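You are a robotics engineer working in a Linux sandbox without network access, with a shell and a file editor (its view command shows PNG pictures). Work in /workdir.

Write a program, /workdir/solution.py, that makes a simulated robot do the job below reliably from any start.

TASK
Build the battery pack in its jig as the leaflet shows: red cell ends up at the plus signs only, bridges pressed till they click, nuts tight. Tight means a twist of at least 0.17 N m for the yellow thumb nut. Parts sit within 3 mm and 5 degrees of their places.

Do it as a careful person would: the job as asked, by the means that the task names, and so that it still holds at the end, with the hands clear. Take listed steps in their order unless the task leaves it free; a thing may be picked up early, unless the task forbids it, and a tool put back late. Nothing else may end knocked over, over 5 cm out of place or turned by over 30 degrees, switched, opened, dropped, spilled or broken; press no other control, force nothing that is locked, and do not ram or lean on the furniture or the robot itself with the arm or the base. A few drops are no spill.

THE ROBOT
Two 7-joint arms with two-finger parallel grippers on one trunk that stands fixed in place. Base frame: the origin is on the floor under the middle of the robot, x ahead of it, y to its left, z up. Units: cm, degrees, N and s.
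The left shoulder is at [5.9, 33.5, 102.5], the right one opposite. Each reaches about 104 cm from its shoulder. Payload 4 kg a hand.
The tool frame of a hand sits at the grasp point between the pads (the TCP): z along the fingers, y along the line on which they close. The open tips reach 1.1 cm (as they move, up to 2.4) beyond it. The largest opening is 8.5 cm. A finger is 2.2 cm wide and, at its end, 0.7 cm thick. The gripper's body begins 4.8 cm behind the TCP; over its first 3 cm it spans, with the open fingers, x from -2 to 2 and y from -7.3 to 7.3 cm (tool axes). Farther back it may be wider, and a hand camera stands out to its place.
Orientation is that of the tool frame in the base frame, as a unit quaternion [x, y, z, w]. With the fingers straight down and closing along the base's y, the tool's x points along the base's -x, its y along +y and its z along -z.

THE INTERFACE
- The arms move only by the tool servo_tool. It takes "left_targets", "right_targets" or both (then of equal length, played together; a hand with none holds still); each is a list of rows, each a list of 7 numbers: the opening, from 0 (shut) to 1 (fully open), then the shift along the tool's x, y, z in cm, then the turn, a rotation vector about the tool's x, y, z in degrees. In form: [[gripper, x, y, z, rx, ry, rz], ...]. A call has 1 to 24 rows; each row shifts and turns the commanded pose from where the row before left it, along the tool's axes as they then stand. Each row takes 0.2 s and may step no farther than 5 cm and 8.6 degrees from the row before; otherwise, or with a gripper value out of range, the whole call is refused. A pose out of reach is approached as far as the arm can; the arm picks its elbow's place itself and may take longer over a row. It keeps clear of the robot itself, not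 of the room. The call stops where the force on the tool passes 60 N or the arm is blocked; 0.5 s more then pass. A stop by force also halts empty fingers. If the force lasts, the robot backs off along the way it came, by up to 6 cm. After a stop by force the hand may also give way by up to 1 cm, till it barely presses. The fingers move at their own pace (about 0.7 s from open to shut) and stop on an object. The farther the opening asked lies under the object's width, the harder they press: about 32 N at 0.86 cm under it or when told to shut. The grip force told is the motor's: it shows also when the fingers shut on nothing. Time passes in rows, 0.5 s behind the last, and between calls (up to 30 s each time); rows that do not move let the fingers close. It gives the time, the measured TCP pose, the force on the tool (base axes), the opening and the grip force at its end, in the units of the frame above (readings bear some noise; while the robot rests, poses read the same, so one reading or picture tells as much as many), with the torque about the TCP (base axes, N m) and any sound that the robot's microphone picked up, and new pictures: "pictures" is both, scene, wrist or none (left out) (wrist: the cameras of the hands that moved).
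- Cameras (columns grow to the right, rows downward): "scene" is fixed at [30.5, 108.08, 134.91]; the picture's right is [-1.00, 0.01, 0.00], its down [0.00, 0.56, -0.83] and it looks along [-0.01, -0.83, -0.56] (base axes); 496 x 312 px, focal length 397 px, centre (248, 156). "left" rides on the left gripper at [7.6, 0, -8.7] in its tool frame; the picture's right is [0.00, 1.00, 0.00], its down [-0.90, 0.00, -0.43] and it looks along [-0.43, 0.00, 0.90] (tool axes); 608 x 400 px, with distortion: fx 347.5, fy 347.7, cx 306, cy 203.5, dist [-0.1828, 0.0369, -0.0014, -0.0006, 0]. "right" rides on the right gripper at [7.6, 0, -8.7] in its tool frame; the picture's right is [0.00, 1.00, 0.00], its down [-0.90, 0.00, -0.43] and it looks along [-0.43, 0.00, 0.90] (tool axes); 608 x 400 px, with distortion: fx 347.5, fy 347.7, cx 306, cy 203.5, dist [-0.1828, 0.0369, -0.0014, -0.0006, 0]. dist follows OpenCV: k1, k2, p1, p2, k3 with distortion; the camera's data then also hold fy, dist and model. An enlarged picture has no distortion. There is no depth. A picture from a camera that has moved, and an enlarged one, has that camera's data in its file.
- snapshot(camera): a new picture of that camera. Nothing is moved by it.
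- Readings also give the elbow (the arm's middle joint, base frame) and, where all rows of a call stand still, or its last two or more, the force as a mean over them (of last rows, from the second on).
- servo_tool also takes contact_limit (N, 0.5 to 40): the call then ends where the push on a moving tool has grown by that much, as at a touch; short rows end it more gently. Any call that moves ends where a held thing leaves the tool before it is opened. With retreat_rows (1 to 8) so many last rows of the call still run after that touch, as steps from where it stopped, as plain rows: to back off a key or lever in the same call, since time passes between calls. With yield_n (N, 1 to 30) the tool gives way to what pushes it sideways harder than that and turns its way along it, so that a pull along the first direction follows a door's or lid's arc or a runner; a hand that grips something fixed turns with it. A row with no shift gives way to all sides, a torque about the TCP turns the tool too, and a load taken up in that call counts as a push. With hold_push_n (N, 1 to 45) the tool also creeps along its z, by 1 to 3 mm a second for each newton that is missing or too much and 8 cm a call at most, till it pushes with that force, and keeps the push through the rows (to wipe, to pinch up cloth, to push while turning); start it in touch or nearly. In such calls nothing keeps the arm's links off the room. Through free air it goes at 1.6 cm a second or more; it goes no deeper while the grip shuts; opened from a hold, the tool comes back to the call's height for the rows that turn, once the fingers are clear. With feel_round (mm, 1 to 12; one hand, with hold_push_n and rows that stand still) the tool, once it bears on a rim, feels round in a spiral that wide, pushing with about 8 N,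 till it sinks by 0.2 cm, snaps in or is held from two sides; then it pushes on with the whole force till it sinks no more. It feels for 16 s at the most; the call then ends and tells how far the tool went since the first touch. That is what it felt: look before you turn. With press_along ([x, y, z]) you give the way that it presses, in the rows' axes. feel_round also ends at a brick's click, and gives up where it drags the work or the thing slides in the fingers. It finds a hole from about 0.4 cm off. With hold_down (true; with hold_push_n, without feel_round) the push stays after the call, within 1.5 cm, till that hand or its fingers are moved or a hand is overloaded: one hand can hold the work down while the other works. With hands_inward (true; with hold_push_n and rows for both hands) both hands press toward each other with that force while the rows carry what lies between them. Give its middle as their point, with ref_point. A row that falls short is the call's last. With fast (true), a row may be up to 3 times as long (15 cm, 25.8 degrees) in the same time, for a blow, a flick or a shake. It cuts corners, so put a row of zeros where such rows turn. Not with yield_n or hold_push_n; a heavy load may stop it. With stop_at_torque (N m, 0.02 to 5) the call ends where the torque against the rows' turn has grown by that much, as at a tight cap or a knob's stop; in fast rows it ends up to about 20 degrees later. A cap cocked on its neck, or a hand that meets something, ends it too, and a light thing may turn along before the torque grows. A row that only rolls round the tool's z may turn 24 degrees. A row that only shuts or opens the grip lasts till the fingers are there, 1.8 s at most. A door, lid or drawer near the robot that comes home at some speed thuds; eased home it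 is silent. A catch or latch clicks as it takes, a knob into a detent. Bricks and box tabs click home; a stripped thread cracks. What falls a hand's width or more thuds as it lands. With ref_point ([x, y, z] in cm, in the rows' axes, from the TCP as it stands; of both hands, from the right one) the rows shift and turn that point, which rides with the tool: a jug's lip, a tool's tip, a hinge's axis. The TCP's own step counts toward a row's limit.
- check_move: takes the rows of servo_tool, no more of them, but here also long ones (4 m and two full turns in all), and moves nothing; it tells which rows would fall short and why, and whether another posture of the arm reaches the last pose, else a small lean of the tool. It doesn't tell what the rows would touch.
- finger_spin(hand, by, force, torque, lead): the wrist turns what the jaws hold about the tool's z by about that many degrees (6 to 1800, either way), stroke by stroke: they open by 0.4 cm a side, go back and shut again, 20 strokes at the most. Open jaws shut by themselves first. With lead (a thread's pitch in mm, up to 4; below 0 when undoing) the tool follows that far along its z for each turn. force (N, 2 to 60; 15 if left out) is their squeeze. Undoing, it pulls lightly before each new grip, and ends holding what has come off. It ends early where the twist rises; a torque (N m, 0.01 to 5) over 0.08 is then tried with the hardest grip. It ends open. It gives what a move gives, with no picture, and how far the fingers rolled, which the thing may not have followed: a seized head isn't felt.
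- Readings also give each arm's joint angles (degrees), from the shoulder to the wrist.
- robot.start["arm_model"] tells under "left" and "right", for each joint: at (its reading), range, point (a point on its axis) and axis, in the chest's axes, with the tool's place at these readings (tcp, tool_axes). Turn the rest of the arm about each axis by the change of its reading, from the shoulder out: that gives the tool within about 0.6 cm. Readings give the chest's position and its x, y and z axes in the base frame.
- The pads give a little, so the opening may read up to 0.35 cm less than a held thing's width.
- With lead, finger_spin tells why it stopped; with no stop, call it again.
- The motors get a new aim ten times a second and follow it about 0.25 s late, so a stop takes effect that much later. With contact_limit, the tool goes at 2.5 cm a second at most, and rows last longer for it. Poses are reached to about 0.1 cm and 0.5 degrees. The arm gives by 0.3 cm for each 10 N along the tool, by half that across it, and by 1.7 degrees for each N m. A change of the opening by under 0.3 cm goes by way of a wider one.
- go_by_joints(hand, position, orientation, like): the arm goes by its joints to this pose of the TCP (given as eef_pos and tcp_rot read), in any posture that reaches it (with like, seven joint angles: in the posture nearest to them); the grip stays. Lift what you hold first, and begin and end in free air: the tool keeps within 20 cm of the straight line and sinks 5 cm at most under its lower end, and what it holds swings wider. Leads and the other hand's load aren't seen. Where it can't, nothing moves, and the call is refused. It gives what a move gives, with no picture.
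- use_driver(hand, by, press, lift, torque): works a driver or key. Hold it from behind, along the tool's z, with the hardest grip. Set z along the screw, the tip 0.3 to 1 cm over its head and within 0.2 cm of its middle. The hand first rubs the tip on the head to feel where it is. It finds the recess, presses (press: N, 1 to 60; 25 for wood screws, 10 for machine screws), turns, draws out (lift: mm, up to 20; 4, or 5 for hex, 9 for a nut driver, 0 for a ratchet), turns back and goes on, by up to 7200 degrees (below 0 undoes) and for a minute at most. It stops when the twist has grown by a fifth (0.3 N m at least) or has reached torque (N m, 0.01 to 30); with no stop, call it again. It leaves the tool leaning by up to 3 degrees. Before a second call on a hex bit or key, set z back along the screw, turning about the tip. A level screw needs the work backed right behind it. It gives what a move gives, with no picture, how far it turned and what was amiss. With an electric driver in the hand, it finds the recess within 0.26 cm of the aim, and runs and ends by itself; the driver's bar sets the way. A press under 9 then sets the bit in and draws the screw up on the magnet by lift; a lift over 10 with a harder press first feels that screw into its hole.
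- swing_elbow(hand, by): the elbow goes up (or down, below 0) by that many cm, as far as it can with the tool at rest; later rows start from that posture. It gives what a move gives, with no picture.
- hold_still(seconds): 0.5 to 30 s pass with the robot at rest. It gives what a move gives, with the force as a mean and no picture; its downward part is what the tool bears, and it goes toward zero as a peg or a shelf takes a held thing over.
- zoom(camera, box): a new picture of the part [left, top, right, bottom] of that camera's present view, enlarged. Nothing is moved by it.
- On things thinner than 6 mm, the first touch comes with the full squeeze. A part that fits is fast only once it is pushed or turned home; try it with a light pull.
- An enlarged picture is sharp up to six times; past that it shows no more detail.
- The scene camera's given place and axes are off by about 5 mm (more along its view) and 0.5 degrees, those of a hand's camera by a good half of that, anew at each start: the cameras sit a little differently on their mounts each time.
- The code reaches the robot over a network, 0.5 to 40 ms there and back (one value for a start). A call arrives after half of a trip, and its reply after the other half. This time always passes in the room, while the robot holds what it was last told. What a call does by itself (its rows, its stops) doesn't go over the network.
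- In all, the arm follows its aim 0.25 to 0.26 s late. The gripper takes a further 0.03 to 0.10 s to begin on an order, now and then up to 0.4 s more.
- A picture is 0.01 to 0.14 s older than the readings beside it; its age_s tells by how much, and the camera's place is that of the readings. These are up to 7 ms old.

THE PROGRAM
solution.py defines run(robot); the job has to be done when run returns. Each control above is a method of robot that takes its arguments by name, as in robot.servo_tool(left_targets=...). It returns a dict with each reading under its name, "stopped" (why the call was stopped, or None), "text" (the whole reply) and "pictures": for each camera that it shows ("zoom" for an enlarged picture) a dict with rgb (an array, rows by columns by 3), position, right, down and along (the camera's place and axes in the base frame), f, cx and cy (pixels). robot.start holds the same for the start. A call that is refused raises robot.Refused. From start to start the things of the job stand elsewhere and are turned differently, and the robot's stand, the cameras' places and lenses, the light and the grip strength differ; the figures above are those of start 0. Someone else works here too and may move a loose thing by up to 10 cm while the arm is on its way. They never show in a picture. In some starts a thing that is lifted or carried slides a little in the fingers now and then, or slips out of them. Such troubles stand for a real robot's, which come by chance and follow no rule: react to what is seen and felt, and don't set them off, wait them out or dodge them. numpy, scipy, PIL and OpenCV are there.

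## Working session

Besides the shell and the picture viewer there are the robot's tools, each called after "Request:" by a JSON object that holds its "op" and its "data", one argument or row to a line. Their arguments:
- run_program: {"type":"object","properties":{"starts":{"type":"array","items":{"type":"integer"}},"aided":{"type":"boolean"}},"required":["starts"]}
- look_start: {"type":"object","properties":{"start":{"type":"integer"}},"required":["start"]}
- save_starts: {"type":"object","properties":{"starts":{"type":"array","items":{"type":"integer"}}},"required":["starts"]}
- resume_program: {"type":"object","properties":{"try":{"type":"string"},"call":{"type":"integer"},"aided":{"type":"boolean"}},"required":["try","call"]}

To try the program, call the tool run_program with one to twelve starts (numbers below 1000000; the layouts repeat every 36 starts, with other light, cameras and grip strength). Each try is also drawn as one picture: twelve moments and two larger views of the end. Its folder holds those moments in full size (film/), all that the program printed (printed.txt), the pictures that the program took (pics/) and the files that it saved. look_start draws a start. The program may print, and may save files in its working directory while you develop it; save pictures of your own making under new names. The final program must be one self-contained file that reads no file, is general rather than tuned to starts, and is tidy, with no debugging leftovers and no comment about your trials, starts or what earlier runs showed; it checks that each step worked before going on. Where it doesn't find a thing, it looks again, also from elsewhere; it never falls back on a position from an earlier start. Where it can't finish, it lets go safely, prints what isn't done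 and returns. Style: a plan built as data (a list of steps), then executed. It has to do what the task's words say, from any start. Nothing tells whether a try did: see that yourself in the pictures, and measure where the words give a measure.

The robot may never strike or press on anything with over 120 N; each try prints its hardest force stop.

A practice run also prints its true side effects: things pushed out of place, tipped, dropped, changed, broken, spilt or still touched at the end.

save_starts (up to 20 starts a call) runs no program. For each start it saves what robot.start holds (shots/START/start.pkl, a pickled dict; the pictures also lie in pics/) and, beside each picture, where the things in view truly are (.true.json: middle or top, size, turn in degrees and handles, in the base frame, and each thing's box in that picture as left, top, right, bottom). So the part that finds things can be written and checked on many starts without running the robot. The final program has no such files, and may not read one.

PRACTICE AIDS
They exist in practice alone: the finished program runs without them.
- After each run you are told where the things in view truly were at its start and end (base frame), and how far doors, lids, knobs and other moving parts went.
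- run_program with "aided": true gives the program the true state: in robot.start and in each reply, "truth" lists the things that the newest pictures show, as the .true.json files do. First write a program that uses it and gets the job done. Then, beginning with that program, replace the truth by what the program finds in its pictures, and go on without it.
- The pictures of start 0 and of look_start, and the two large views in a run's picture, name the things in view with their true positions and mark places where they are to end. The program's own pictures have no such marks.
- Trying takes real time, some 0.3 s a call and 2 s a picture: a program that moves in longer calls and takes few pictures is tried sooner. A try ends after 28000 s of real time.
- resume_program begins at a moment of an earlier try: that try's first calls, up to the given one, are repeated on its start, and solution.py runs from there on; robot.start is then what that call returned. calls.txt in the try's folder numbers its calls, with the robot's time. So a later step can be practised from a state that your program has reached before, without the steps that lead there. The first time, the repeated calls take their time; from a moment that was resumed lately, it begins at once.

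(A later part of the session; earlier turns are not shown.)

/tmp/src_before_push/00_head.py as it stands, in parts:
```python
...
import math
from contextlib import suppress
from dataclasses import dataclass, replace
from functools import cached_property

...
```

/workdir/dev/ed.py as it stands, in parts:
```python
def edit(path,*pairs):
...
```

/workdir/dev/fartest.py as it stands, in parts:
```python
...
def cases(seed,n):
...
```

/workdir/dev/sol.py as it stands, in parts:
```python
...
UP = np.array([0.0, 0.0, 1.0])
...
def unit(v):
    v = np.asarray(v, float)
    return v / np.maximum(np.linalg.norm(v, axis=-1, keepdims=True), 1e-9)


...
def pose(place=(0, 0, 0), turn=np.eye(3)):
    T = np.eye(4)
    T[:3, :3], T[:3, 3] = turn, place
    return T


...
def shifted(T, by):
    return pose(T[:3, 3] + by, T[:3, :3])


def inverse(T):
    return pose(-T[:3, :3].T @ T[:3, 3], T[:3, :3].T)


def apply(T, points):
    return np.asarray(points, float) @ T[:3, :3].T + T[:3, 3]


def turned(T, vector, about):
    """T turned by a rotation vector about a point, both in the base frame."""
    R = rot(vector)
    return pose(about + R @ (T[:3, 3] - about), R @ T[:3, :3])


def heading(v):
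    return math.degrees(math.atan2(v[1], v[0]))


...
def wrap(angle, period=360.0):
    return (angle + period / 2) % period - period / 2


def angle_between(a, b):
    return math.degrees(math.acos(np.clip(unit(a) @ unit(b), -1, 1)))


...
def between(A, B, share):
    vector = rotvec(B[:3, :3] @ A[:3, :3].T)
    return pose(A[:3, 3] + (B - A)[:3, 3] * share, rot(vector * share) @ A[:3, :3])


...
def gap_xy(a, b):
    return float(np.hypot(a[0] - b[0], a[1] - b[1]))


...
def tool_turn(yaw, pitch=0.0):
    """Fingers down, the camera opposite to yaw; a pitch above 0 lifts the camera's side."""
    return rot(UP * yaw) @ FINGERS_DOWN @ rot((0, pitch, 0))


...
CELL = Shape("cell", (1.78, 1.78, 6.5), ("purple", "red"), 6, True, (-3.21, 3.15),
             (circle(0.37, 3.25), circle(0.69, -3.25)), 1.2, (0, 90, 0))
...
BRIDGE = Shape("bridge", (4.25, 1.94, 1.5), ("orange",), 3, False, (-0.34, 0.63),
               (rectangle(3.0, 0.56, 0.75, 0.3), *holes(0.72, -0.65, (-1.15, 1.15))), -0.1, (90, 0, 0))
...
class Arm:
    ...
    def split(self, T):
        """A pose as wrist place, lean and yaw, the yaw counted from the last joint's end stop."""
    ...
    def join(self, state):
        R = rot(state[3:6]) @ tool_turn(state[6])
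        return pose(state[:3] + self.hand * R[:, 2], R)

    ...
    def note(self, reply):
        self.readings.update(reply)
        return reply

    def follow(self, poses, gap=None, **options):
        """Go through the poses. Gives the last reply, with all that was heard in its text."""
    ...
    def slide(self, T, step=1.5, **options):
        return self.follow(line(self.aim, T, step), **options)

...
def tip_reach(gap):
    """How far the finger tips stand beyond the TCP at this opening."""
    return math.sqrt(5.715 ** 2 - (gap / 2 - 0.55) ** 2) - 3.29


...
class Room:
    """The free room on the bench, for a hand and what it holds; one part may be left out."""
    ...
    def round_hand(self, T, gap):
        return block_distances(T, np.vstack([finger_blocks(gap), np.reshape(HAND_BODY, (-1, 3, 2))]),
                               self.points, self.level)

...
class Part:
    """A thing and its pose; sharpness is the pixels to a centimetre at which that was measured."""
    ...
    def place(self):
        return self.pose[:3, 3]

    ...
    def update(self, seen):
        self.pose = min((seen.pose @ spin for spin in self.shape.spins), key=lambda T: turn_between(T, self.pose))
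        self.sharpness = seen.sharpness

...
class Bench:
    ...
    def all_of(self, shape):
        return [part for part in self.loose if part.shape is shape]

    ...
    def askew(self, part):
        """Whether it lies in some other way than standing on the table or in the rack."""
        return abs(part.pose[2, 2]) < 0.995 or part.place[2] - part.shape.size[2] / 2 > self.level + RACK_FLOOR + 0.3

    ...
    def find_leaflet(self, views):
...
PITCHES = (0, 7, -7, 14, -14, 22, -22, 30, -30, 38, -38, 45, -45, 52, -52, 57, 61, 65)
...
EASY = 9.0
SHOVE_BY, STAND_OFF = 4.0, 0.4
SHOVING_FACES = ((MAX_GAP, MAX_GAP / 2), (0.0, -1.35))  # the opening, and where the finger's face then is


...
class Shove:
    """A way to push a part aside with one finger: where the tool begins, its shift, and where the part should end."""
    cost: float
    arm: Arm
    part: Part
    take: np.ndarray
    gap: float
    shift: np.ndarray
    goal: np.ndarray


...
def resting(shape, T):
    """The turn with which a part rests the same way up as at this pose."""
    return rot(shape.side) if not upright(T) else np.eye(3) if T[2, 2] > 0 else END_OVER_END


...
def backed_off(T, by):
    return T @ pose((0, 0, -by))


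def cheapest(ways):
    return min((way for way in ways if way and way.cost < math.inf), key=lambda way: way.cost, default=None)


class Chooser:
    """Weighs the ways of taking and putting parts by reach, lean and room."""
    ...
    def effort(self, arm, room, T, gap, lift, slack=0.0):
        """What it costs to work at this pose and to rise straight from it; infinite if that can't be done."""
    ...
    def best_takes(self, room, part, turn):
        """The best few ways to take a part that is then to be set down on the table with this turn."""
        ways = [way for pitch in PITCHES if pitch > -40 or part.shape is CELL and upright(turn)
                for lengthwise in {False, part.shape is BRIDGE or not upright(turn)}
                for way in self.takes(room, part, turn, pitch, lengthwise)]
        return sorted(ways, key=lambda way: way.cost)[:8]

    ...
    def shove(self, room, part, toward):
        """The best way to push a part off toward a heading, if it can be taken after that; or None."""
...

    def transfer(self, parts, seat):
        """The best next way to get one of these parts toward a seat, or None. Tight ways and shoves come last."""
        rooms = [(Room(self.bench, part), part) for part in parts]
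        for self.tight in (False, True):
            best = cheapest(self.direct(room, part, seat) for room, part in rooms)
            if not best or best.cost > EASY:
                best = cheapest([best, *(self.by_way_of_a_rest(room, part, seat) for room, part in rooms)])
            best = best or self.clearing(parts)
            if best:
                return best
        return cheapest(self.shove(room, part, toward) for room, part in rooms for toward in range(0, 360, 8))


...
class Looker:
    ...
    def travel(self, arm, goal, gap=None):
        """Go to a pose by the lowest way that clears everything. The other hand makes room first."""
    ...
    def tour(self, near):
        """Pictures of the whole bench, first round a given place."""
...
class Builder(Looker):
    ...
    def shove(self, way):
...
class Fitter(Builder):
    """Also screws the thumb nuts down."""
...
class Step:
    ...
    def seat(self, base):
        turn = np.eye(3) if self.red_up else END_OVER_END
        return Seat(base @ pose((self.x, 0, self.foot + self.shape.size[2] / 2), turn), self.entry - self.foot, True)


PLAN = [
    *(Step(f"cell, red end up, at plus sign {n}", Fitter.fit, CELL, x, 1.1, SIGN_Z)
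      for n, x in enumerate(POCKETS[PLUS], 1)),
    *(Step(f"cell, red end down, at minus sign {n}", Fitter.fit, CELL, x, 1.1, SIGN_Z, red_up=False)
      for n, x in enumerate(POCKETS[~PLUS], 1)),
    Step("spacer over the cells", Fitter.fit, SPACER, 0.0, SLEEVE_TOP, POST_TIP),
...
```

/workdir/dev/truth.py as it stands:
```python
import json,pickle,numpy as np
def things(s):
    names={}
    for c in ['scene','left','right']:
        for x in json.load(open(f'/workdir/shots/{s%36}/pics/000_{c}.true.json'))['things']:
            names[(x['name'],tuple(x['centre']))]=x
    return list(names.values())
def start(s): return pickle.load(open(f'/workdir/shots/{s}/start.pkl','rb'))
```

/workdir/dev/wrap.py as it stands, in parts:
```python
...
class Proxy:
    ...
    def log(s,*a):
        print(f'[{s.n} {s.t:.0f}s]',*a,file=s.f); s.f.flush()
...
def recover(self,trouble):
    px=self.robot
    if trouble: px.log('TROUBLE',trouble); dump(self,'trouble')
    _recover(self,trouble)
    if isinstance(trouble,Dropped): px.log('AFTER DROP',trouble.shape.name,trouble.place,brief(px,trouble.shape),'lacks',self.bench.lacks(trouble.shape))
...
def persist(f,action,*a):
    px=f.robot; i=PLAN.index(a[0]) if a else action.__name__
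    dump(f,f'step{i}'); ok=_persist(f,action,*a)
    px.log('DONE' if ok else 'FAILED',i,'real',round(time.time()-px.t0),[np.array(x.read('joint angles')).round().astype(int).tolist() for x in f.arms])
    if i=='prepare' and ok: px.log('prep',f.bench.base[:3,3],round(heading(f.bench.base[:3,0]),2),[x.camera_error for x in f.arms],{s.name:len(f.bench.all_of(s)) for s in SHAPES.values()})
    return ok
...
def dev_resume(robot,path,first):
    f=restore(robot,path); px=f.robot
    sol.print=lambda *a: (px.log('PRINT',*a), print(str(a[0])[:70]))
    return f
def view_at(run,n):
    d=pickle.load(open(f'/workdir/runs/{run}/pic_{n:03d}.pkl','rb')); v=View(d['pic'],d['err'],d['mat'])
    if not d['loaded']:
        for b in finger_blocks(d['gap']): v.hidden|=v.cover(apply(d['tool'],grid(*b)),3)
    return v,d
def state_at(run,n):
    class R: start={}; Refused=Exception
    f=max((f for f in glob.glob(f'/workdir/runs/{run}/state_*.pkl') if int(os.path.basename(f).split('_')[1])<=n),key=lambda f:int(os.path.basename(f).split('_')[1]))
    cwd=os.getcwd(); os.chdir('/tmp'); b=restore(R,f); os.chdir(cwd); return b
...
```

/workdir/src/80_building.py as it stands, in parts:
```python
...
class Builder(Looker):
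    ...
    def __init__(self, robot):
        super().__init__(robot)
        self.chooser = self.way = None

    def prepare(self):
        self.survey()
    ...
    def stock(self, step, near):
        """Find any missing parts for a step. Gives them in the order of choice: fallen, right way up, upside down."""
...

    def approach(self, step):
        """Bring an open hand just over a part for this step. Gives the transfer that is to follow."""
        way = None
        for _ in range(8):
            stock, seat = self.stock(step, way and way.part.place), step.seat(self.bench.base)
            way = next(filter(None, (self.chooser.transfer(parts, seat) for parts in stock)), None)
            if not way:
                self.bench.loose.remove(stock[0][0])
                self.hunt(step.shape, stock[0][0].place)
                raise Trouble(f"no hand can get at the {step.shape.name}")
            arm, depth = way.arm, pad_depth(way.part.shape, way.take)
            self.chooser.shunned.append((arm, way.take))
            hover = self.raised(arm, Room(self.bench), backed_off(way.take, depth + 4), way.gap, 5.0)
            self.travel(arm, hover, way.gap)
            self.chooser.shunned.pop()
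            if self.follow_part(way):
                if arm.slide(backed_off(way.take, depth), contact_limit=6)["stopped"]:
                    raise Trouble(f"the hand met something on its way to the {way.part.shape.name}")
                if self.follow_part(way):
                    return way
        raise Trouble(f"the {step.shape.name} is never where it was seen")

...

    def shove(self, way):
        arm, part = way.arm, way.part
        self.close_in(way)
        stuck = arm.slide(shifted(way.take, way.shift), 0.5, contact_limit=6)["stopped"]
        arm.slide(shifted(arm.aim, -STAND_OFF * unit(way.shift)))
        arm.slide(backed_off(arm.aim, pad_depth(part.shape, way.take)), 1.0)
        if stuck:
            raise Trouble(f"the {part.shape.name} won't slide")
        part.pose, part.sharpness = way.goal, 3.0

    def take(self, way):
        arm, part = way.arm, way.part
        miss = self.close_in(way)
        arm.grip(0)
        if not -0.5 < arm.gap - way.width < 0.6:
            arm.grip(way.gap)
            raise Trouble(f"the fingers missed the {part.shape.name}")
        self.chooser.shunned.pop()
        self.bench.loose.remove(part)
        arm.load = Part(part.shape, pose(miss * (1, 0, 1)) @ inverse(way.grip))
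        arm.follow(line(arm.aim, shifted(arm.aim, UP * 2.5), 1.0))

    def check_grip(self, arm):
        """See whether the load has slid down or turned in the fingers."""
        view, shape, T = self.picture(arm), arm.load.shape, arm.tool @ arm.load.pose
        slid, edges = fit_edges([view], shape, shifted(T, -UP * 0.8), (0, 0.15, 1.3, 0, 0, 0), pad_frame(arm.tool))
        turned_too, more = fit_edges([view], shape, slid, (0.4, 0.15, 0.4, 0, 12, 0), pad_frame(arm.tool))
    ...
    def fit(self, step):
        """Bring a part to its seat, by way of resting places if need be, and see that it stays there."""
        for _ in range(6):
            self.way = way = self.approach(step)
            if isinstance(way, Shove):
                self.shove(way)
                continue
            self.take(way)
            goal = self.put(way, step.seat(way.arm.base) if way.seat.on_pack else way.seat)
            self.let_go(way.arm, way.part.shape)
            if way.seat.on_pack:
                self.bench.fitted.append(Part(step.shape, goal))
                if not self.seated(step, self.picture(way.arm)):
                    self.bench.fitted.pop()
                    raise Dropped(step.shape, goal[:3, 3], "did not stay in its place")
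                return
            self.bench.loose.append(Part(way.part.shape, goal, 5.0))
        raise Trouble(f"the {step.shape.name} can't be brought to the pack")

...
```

View /workdir/m.png

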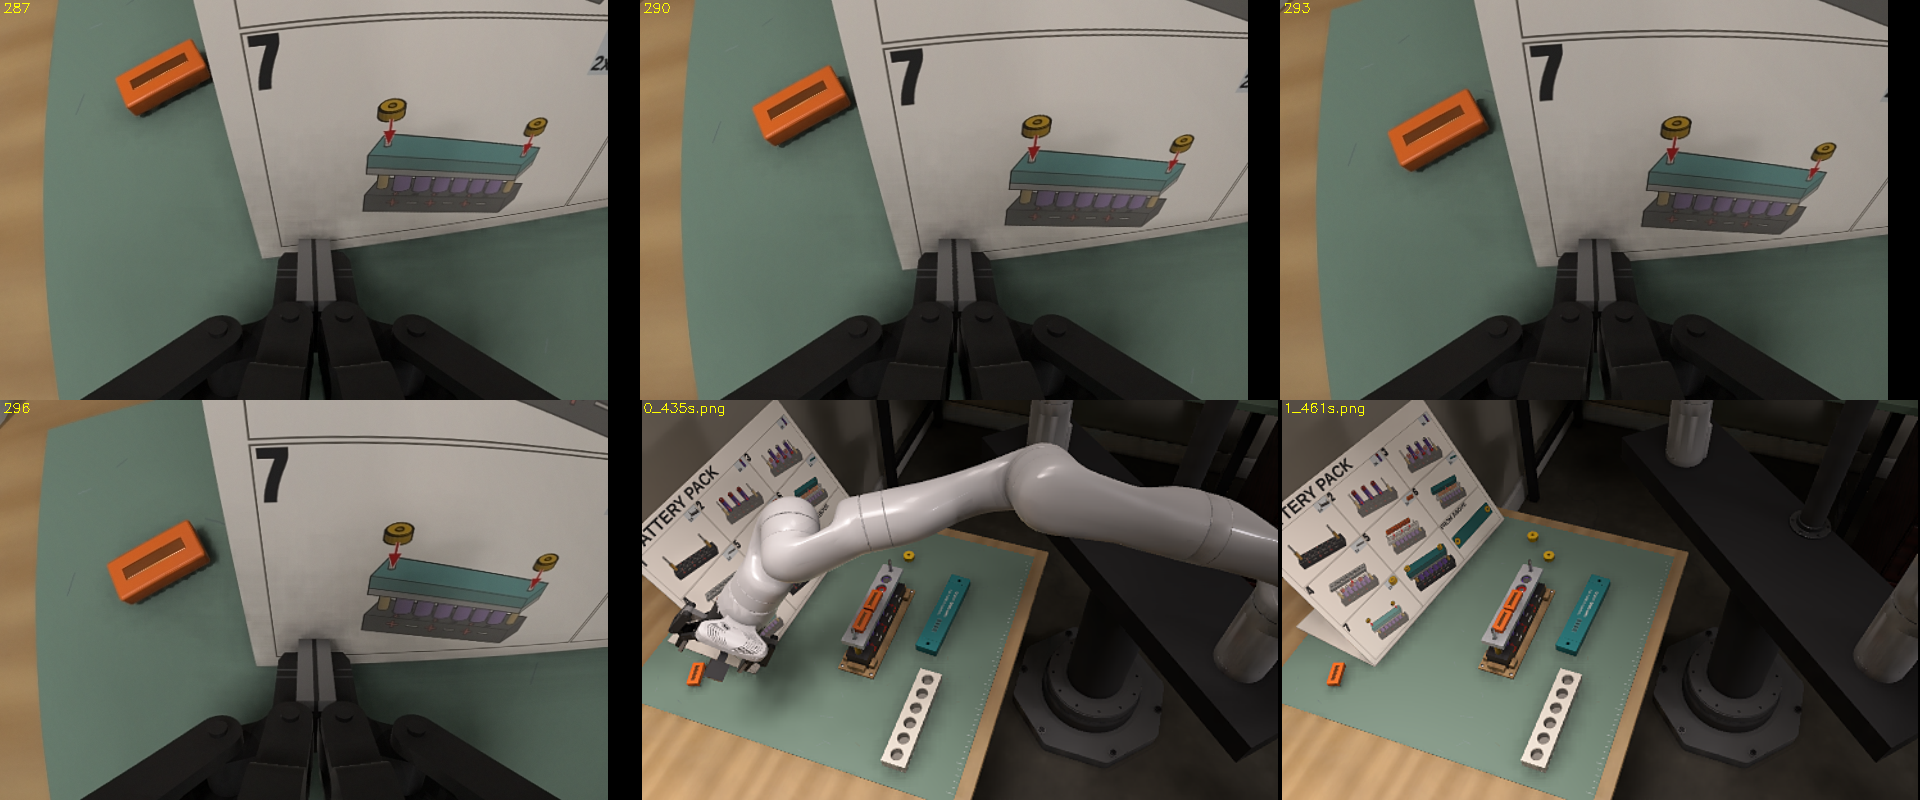

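```bash
cd /workdir && cat > /tmp/a.py <<'E'
import sys; sys.path.insert(0,'/workdir/dev')
from fartest import *
import wrap as W
def ev(b,arms,p):
    out=[]; L0=b.leaflet
    for push in (0,4,7):
        b.leaflet=turned(L0,-UP*math.degrees(push/38),apply(L0,(19,0,0)))
        c=Chooser(b,arms); room=Room(b,p); r='-'
        for c.tight in (False,True):
            if c.best_takes(room,p,np.eye(3)): r='t' if c.tight else 'T'; break
        else:
            if cheapest(c.shove(room,p,t) for t in range(0,360,8)): r='s'
        out.append(r)
        if push==0 and r in 'Tt': break
    b.leaflet=L0
    return ''.join(out)
if sys.argv[1]=='0':
  for run,n in (('034_start157',281),('034_start169',257)):
    f=W.state_at(run,n); print(run,ev(f.bench,f.arms,f.bench.all_of(BRIDGE)[0]))
for s,b,arms,p in cases(int(sys.argv[1]),250):
    r=ev(b,arms,p); a=arms[0]
    if len(r)>1: print(r,s,p.place[:2].round(1),'r %.1f'%gap_xy(p.place,a.shoulder),'skew %.0f'%wrap(heading(p.pose[:3,0])-heading(p.place-a.shoulder),180),'leaf',apply(inverse(b.leaflet),p.place)[:2].round(1),flush=True)
E
(python3 /tmp/a.py 0 > /tmp/f0.txt & python3 /tmp/a.py 1 > /tmp/f1.txt; wait); sort /tmp/f0.txt /tmp/f1.txt
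```

```text
--- 13 [94.4 -6.8] r 97.0 skew -58 leaf [-25.2  13.7]
--- 25 [99.9  8.7] r 96.9 skew 72 leaf [-23.9   8.5]
--- 5 [100.   -4.8] r 101.4 skew 60 leaf [-22.9   7.7]
--- 5 [100.1  -5.2] r 101.5 skew 45 leaf [-26.5   9.1]
--- 5 [101.   -4.4] r 102.1 skew 69 leaf [-27.9  10. ]
--- 5 [101.4  -5. ] r 102.7 skew 0 leaf [-28.4  10.5]
--- 5 [101.5  -4.7] r 102.6 skew -66 leaf [-27.5  11.3]
--- 5 [101.6  -6.2] r 103.3 skew -82 leaf [-22.8  13.1]
--- 5 [95.2 -4.2] r 96.7 skew -61 leaf [-23.4   7.5]
--- 5 [95.4 -8.2] r 98.5 skew 53 leaf [-24.3   9.2]
--- 5 [97.3 -7.1] r 99.7 skew 77 leaf [-26.1  12.9]
--- 5 [98.7 -4.5] r 100.0 skew 68 leaf [-21.7   7.4]
--- 5 [99.8 -7.9] r 102.3 skew 35 leaf [-24.6   7.2]
--- 8 [ 99.5 -10.9] r 103.3 skew 78 leaf [-25.5   8.6]
--- 8 [101.6  -6.7] r 103.5 skew 79 leaf [-24.1   5. ]
--- 8 [102.1  -5.1] r 103.4 skew -21 leaf [-31.8   6.2]
--- 8 [102.2  -5.1] r 103.4 skew -13 leaf [-24.9   5.6]
--- 8 [102.6  -8.3] r 105.1 skew 42 leaf [-26.    9.9]
--T 5 [90.3 -5. ] r 92.5 skew -60 leaf [-22.8   6. ]
--T 5 [92.9 -5.1] r 94.9 skew 24 leaf [-23.5   4.9]
--T 5 [93.9 -7.1] r 96.6 skew 61 leaf [-22.5   6.3]
--T 5 [96.  -6.7] r 98.4 skew -9 leaf [-23.3   5. ]
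--T 8 [101.3  -9.9] r 104.5 skew -65 leaf [-26.6   3.8]
--T 8 [93.4 -9.2] r 97.1 skew 64 leaf [-23.3   5.7]
--T 8 [96.5 -9.2] r 99.9 skew 25 leaf [-22.8   5. ]
--T 8 [98.9 -9.5] r 102.1 skew -4 leaf [-26.9   8. ]
--t 6 [88.2 -9.9] r 92.7 skew 81 leaf [-24.   11.3]
--t 8 [101.5 -10.2] r 104.8 skew -63 leaf [-27.9   6.9]
-TT 25 [98.8  3.6] r 97.4 skew -54 leaf [-26.3   5.1]
-TT 5 [100.9  -4.3] r 101.9 skew 40 leaf [-31.6   3.2]
-TT 5 [101.1  -4.7] r 102.3 skew 65 leaf [-29.2   3.2]
-TT 5 [96.4 -5.8] r 98.3 skew -77 leaf [-24.4   2.9]
-TT 5 [97.  -6.4] r 99.2 skew -29 leaf [-26.2   4.7]
-TT 5 [98.4 -4.5] r 99.7 skew 67 leaf [-24.8   3. ]
-TT 6 [85.5 -9.4] r 90.1 skew 43 leaf [-23.8   4.6]
-TT 6 [88.8 -7.3] r 92.1 skew -28 leaf [-24.2   8. ]
-TT 8 [100.3  -7.3] r 102.5 skew -30 leaf [-27.9   1.2]
-TT 8 [95.1 -5. ] r 96.8 skew -87 leaf [-25.2   4.3]
-TT 8 [96.1 -9.1] r 99.4 skew -49 leaf [-24.6   2. ]
-TT 8 [98.4 -6.4] r 100.4 skew -51 leaf [-26.4  -0.3]
-sT 13 [94.4 -3.8] r 95.8 skew 32 leaf [-27.2  11.8]
-sT 5 [99.2 -6.8] r 101.4 skew -32 leaf [-29.8   5.3]
-tT 5 [100.2  -4.8] r 101.5 skew -11 leaf [-26.9   3. ]
-tT 5 [101.2  -2.6] r 101.7 skew 3 leaf [-31.1   4.2]
034_start157 --T
034_start169 --T
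```

```bash
cd /workdir && cat dev/plantest2.py; sed -i 's/^        if not t: out.append(.\*\*NONE .); break$/&\n        if isinstance(t,Shove): out.append("SHOVE"); p.pose=t.goal; continue/' dev/movetest.py; grep -n SHOVE dev/movetest.py; cat > /tmp/a.py <<'E'
import sys; sys.path.insert(0,'/workdir/dev')
from wrap import *
import glob
fs=sorted(glob.glob('runs/033_start116/state_*trouble.pkl')); print(fs)
f=state_at('033_start116',int(fs[-1].split('_')[-2])); b=f.bench
for p in b.loose:
    if p.shape is CELL and b.askew(p):
        print(p.place); w=f.chooser.transfer([p],PLAN[5].seat(b.base)); print(type(w), w and w.cost)
E
python3 /tmp/a.py
```

```text
import sys; sys.path.insert(0,'/workdir/dev')
from plantest import *
rng=np.random.default_rng(int(sys.argv[1]))
CASES=[('cellU',0,rot((0,90,0))),('cellD',3,rot((0,90,0))),('brSide',7,rot((90,0,0))),('brUp',7,END_OVER_END),('nutSide',11,rot((0,90,0))),('nutUp',11,END_OVER_END),('hoodSide',10,rot((90,0,0))),('hoodUp',10,END_OVER_END)]
import os
CASES=[c for c in CASES if os.environ.get('ONLY','') in c[0]]
for s in map(int,sys.argv[2:]):
  for name,i,turn in CASES:
    b,arms=world(s); c=Chooser(b,arms); out=[]; t0=time.time()
    for st in PLAN[:i]:
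        seat=st.seat(b.base); p=[p for p in b.all_of(st.shape) if p.pose[2,2]*seat.pose[2,2]>0][0]
        b.loose.remove(p); p.pose=seat.pose; b.fitted.append(p)
    st=PLAN[i]; seat=st.seat(b.base); p=[p for p in b.all_of(st.shape) if p.pose[2,2]*seat.pose[2,2]>0][0]
    for _ in range(400):
        xy=apply(b.base,[rng.uniform(-25,25),rng.uniform(-25,12),0])
        T=flat(*xy[:2],b.level+st.shape.extent(turn)[2]/2,rng.uniform(0,360))@pose(turn=turn)
        if Room(b,p).round_part(st.shape,T,table=False)>-0.01 and Room(b,p).round_part(st.shape,T,table=False)<1.5: break
    p.pose=T; rm=Room(b,p).round_part(st.shape,T,table=False)
    for leg in range(6):
        t=c.transfer([p],seat)
        if not t: out.append('**NONE '); break
        P=c.put(Room(b,t.part),t,t.seat)[1]
        t.part.pose=P; t.arm.aim=P@t.grip
        lean=round(angle_between(t.take[:3,2],-UP)); l2=round(angle_between((P@t.grip)[:3,2],-UP))
        out.append(f"{t.arm.side[0].upper()}{lean}/{l2} z{P[2,2]:.0f}{'' if t.seat is seat else '>'}{'len' if t.width>4.1 else ''}{'!' if c.tight else ''}"+(f'({t.cost:.0f})' if t.cost>9 else ''))
        if t.seat is seat: break
    print(s,name,xy[:2].round(),'room %.1f'%rm,round(time.time()-t0),'s',' '.join(out),flush=True)
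26:        if isinstance(t,Shove): out.append("SHOVE"); p.pose=t.goal; continue
['runs/033_start116/state_148_trouble.pkl', 'runs/033_start116/state_238_trouble.pkl', 'runs/033_start116/state_255_trouble.pkl', 'runs/033_start116/state_269_trouble.pkl', 'runs/033_start116/state_302_trouble.pkl', 'runs/033_start116/state_319_trouble.pkl', 'runs/033_start116/state_336_trouble.pkl', 'runs/033_start116/state_353_trouble.pkl']
[79.65  0.02 75.15]
<class 'NoneType'> None
```

```bash
cd /workdir && sed -i 's/^        if not t: out.append(.\*\*NONE .); break$/&\n        if isinstance(t,Shove): out.append("SHOVE"); p.pose=t.goal; continue/' dev/plantest2.py && (timeout 560 python3 dev/movetest.py 11 500 > /tmp/mv.txt & timeout 560 python3 dev/plantest2.py 5 1 5 8 13 25 0 2 7 19 31 > /tmp/p2.txt; wait); grep -h "SHOVE\|NONE\| of " /tmp/mv.txt /tmp/p2.txt; wc -l /tmp/p2.txt
```

```text
5 9 bridge [94. -2.] room 1.0 jig 2 s **NONE 
20 9 bridge [87.  0.] room 2.1 jig 11 s SHOVE bL38>len(19) bL0
19 12 nut [ 78. -18.] room 1.3 jig 10 s **NONE 
15 6 spacer [32.  3.] room 1.1 rack 9 s SHOVE sL0
28 9 bridge [83.  0.] room 1.3 jig 11 s **NONE 
3 of 561
5 brSide [67. 14.] room 0.1 1 s **NONE 
5 nutSide [ 66. -12.] room 0.2 111 s SHOVE R7/7 z0> R25/65 z1>(16) R7/7 z1
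5 nutUp [74. -5.] room 0.7 40 s **NONE 
5 hoodSide [ 46. -22.] room 0.8 103 s R0/0 z1> R0/0 z1> SHOVE L29/61 z0>(15) R25/65 z1>(13) R0/0 z1
8 hoodSide [85. -1.] room 0.9 13 s SHOVE R52/38 z0>!(18) L38/52 z1>(13) R0/0 z1
28 /tmp/p2.txt
```

```bash
cd /workdir && cp /tmp/src_before_push/80_building.py src/80_building.py && cat src/00_head.py && sed -n 60,85p src/41_spot.py && cat > /tmp/e.py <<'E'
import sys; sys.path.insert(0,'dev')
from ed import edit
edit('00_head',("from contextlib import suppress\n","from contextlib import suppress\nfrom copy import copy\n"))
edit('60_choose',
("SHOVE_BY, STAND_OFF = 4.0, 0.4\n","SHOVE_BY, STAND_OFF = 4.0, 0.4\nLEAFLET_ARM, LEAFLET_SHOVE = 19.0, 6.8  # it is pushed this far from its middle; that then moves by about 4 cm\n"),
('''"""A way to push a part aside with one finger: where the tool begins, its shift, and where the part should end."""''',
 '''"""A way to push a thing aside with a finger: where the tool begins, its shift, and where the thing should end."""'''),
("    def transfer(self, parts, seat):",'''    def leaflet_shove(self, parts, end):
        """The best way to push one end of the leaflet back, if one of these parts can be taken after that; or None."""
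        stood, later = self.bench.leaflet, copy(self.bench)
        later.leaflet = turned(stood, UP * end * math.degrees(LEAFLET_SHOVE / (2 * LEAFLET_ARM)),
                               apply(stood, (-end * LEAFLET_ARM, 0, 0)))
        if not any(self.best_takes(Room(later, part), part, resting(part.shape, part.pose)) for part in parts):
            return None
        before, after, back, ways = Room(self.bench), Room(later), stood[:3, 1], []
        for arm, yaw, pitch in itertools.product(self.arms, range(0, 360, 10), PITCHES):
            R = tool_turn(yaw, pitch)
            T = pose(apply(stood, (end * LEAFLET_ARM, -0.8, 1.6)) - tip_reach(0) * R[:, 2], R)
            cost = sum(self.effort(arm, room, shifted(T, share * LEAFLET_SHOVE * back), 0.0, 0.0)
                       for room, share in ((before, 0), (after, 0.5), (after, 1)))
            ways.append(Shove(cost, arm, None, T, 0.0, (LEAFLET_SHOVE + 1) * back, later.leaflet))
        return cheapest(ways)

    def transfer(self, parts, seat):'''))
edit('80_building',
("        self.chooser = self.way = None\n","        self.chooser = self.way = None\n        self.leaflet_slid = False\n"),
('''    def approach(self, step):
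''','''    def shove(self, way):
        """Make the stroke of a shove and draw back. Gives the share of the stroke that was made."""
        arm = way.arm
        self.chooser.shunned.append((arm, way.take))
        if not arm.slide(way.take, 0.5, contact_limit=4)["stopped"]:
            arm.slide(shifted(way.take, way.shift), 0.5, contact_limit=6)
        share = (arm.tool - way.take)[:3, 3] @ way.shift / (way.shift @ way.shift)
        arm.slide(shifted(arm.aim, -STAND_OFF * unit(way.shift)))
        arm.slide(backed_off(arm.aim, 5), 1.0)
        return max(share, 0.0)

    def slide_leaflet(self, parts):
        """Slide the leaflet back if it bars the way to these parts, but only once: it must stay near its place."""
        bench = self.bench
        if bench.leaflet is None or self.leaflet_slid:
            return False
        way = cheapest(self.chooser.leaflet_shove(parts, end) for end in (1, -1))
        if way:
            self.travel(way.arm, backed_off(way.take, 6), way.gap)
            share = self.shove(way)
            bench.leaflet, self.leaflet_slid = between(bench.leaflet, way.goal, share), share > 0.15
            bench.find_leaflet(list(itertools.islice(self.tour(way.take[:3, 3]), 2)))
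        return bool(way)

    def approach(self, step):
'''),
('''Gives the transfer that is to follow."""''','''Gives the transfer or shove that is to follow."""'''),
('''            if not way:
                self.bench.loose.remove''','''            if not way and self.slide_leaflet(stock[0]):
                continue
            if not way:
                self.bench.loose.remove'''),
('''            self.way = way = self.approach(step)
''','''            self.way = way = self.approach(step)
            if isinstance(way, Shove):
                way.part.update(Part(step.shape, between(way.part.pose, way.goal, self.shove(way)), 3.0))
                continue
'''))
E
python3 /tmp/e.py && ./build.sh && cat > /tmp/a.py <<'E'
import sys; sys.path.insert(0,'/workdir/dev')
from wrap import *
for run,n in (('034_start157',281),('034_start169',257)):
    f=state_at(run,n); b=f.bench; p=b.all_of(BRIDGE)[0]; room=Room(b,p); c=f.chooser
    t0=time.time(); w=c.transfer([p],PLAN[9].seat(b.base)); print(run,type(w),time.time()-t0)
    for end in (1,-1):
        w=c.leaflet_shove([p],end); print(time.time()-t0)
        if w: print(end,w.arm.side,'cost %.1f'%w.cost,'pitch %.0f'%angle_between(w.take[:3,2],-UP),inverse(b.leaflet)[:3,:3]@w.take[:3,2],Room(b).round_hand(w.take,w.gap)[0], np.linalg.norm(apply(w.goal,(0,9.65,0))-apply(b.leaflet,(0,9.65,0))))
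E
python3 /tmp/a.py
```

```text
"""Builds the six-cell battery pack in its jig. Units: cm, degrees, N, s."""

import itertools
import math
from contextlib import suppress
from dataclasses import dataclass, replace
from functools import cached_property

import cv2
import numpy as np
from scipy.optimize import least_squares
from scipy.spatial.transform import Rotation
    bar_rest(RACK),
]
BASE_REST = Rest(BASE, np.eye(3), 0.0, 0.7, np.arange(0, 180, 4.0), [
    Probe(grid((-8, 0, 8), (-1.5, 1.5), 2), ("mat", "teal", "pale"), 0.7, False),
    Probe(border(26, 12, 0, 3.0), ("mat",), 0.6), Probe(border(16.6, 2.4, SIGN_Z, 1.0), ("dark", "red"), 0.5),
    Probe(border(19.6, 5.6, 1.0, 1.2), ("mat",), shown=False), Probe(border(22.6, 8.2, 0.3, 1.2), ("mat",), 0.9)])

LEAFLET_SLANT = rot((63, 0, 0))


def board(across, up):
    """Points on the leaflet's slanting board; the middle of its lower edge is the origin."""
    return grid(across, up, 0) @ LEAFLET_SLANT.T


LEAFLET_REST = Rest(None, np.eye(3), 0.0, 1.5, np.arange(0, 360, 4.0), [
    Probe(board((-19, -7, 7, 19), (1.5, 9)), ("pale",), 0.75),
    Probe(grid(np.arange(-20, 21, 4), (-1.5, -3), 0), TABLE, 0.85),
    Probe(board(np.arange(-20, 21, 2), 1.0), ("pale",)),
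    Probe(board((-20, 20), np.arange(1, 29, 2)), ("pale",)),
    Probe(board((-22.5, 22.5), np.arange(0, 12, 1.5)), ("pale",), shown=False),
    Probe(board(np.arange(-18, 19, 4), np.arange(3, 29, 4)), TABLE, shown=False)])


def agreement(views, probe, clouds):
    """How well the views bear out the probe at each of its placings, from 0 to 1."""
034_start157 <class 'NoneType'> 2.5328948497772217
2.6717491149902344
4.990906715393066
-1 right cost 10.0 pitch 30 [-0.31  0.39 -0.87] [0.97 1.1  0.94 1.73 1.83 3.   2.05 3.   2.88 3.   3.   3.   3.   3.   3.   3.  ] 3.808309280497249
034_start169 <class 'NoneType'> 0.9576668739318848
1.0416715145111084
2.6414825916290283
-1 right cost 14.7 pitch 45 [-0.52  0.48 -0.71] [1.08 1.38 1.08 2.06 2.05 3.   2.04 3.   2.78 3.   3.   2.27 2.54 3.   3.   3.  ] 3.808309280497243
```

```bash
cd /workdir && cat > solution.py <<'E'
import sys; sys.path.insert(0,'/workdir/dev')
from wrap import *
import glob
def run(robot):
    s,n=(157,280) if robot.start['left_eef_pos'][0]<90 else (169,256)
    f=dev_resume(robot,f'/workdir/runs/034_start{s}/state_{n}_trouble.pkl',9); px=f.robot
    sol.print=lambda *a: px.log('PRINT',*a)
    for a in f.arms: a.note(robot.start)
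    f.leaflet_slid=False
    f.recover(None)
    print(sol.persist(f,PLAN[9].action,PLAN[9]))
    print(apply(f.bench.leaflet,(0,9.65,0)),heading(f.bench.leaflet[:3,0]))
    T=f.view_at(f.bench.leaflet[:3,3],(180,120,240),40); print([(t['centre'],t['yaw'],t['tilt']) for t in px.truth if t['name']=='leaflet'])
    sol.persist(f,Fitter.withdraw)
E
```

```text
(no output)
```

Request:
{"op": "resume_program", "data": {
  "try": "034_start157",
  "call": 280,
  "aided": true
}}

```text
start 157: the program ran to its end; ended at 683 s after 155 calls; force stops 0; side effects: none; picture: runs/037_start157/film.png
truly, at the start (base frame, cm): purple cell middle [52.7, 19.5, 77.4], turned -72.0 degrees; purple cell middle [68.2, 22.3, 77.8], turned -135.0 degrees; purple cell middle [60.3, 22.0, 77.4], turned -153.0 degrees; purple cell middle [64.3, 18.3, 77.8], turned -135.0 degrees; purple cell middle [49.6, 14.4, 77.4], turned 4.0 degrees; purple cell middle [62.3, 16.3, 77.8], turned -135.0 degrees; cell spacer middle [33.8, -6.8, 74.7], turned 129.0 degrees; pack hood middle [49.3, 0.1, 75.1], turned 42.0 degrees; link bridge middle [74.2, -1.1, 74.9], turned 7.0 degrees; link bridge middle [78.0, 8.5, 74.9], turned -147.0 degrees; link bridge middle [87.6, 0.2, 74.9], turned -100.0 degrees; yellow thumb nut middle [49.4, -16.4, 74.9], turned 112.0 degrees; yellow thumb nut middle [50.2, -23.2, 74.9], turned 34.0 degrees; leaflet middle [75.4, -24.5, 87.5], turned -138.0 degrees; pack base middle [61.5, -2.8, 79.9], turned -135.0 degrees
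truly, at the end (base frame, cm): purple cell middle [57.5, -6.9, 78.6], turned -165.0 degrees; cell spacer middle [61.6, -2.9, 81.7], turned -135.0 degrees; pack hood middle [49.3, 0.1, 75.1], turned 42.0 degrees; link bridge middle [64.8, 0.4, 82.6], turned 45.0 degrees; link bridge middle [61.6, -2.9, 82.6], turned -135.0 degrees; link bridge middle [93.9, -7.5, 74.9], turned -116.0 degrees; yellow thumb nut middle [49.4, -16.4, 74.9], turned 112.0 degrees; yellow thumb nut middle [50.2, -23.2, 74.9], turned 34.0 degrees
False
[ 77.28 -27.36  74.2 ] -148.66052882606112
[([76.9, -28.0, 87.5], -148.0, 0)]
```

Request:
{"op": "resume_program", "data": {
  "try": "034_start169",
  "call": 256,
  "aided": true
}}

```text
start 169: the program ran to its end; ended at 492 s after 65 calls; force stops 0; side effects: none; picture: runs/038_start169/film.png
truly, at the start (base frame, cm): purple cell middle [64.4, 30.9, 77.4], turned 51.0 degrees; purple cell middle [75.3, 29.3, 77.8], turned -135.0 degrees; purple cell middle [61.8, 15.4, 77.4], turned -63.0 degrees; purple cell middle [71.4, 25.4, 77.8], turned -135.0 degrees; purple cell middle [59.1, 23.0, 77.4], turned -69.0 degrees; purple cell middle [69.4, 23.4, 77.8], turned -135.0 degrees; cell spacer middle [46.5, 10.3, 74.7], turned -160.0 degrees; pack hood middle [52.7, 2.6, 75.1], turned -134.0 degrees; link bridge middle [78.7, 22.4, 74.9], turned 46.0 degrees; link bridge middle [93.7, 24.6, 74.7], turned 56.0 degrees; link bridge middle [94.1, 5.5, 74.9], turned -44.0 degrees; yellow thumb nut middle [60.3, -14.7, 74.9], turned 47.0 degrees; yellow thumb nut middle [70.0, -5.8, 74.9], turned 29.0 degrees; pack base middle [68.6, 4.2, 79.9], turned -135.0 degrees; leaflet middle [82.6, -18.1, 87.5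], turned -137.0 degrees
truly, at the end (base frame, cm): purple cell middle [72.7, 8.3, 78.6], turned 96.0 degrees; purple cell middle [64.6, 0.2, 78.6], turned -166.0 degrees; purple cell middle [69.4, 5.1, 78.5], turned -62.0 degrees; purple cell middle [67.8, 3.5, 78.6], turned -150.0 degrees; purple cell middle [66.2, 1.8, 78.6], turned -84.0 degrees; purple cell middle [71.0, 6.7, 78.6], turned -135.0 degrees; cell spacer middle [68.6, 4.2, 81.7], turned -135.0 degrees; pack hood middle [52.7, 2.6, 75.1], turned -134.0 degrees; link bridge middle [71.8, 7.5, 82.6], turned 45.0 degrees; link bridge middle [68.6, 4.2, 82.6], turned 44.0 degrees; link bridge middle [65.3, 1.0, 82.6], turned 45.0 degrees; yellow thumb nut middle [60.3, -14.7, 74.9], turned 47.0 degrees; yellow thumb nut middle [70.0, -5.8, 74.9], turned 29.0 degrees
True
[ 84.7  -22.13  74.2 ] -143.29069541155923
[([84.2, -21.6, 87.5], -146.0, 0)]
```

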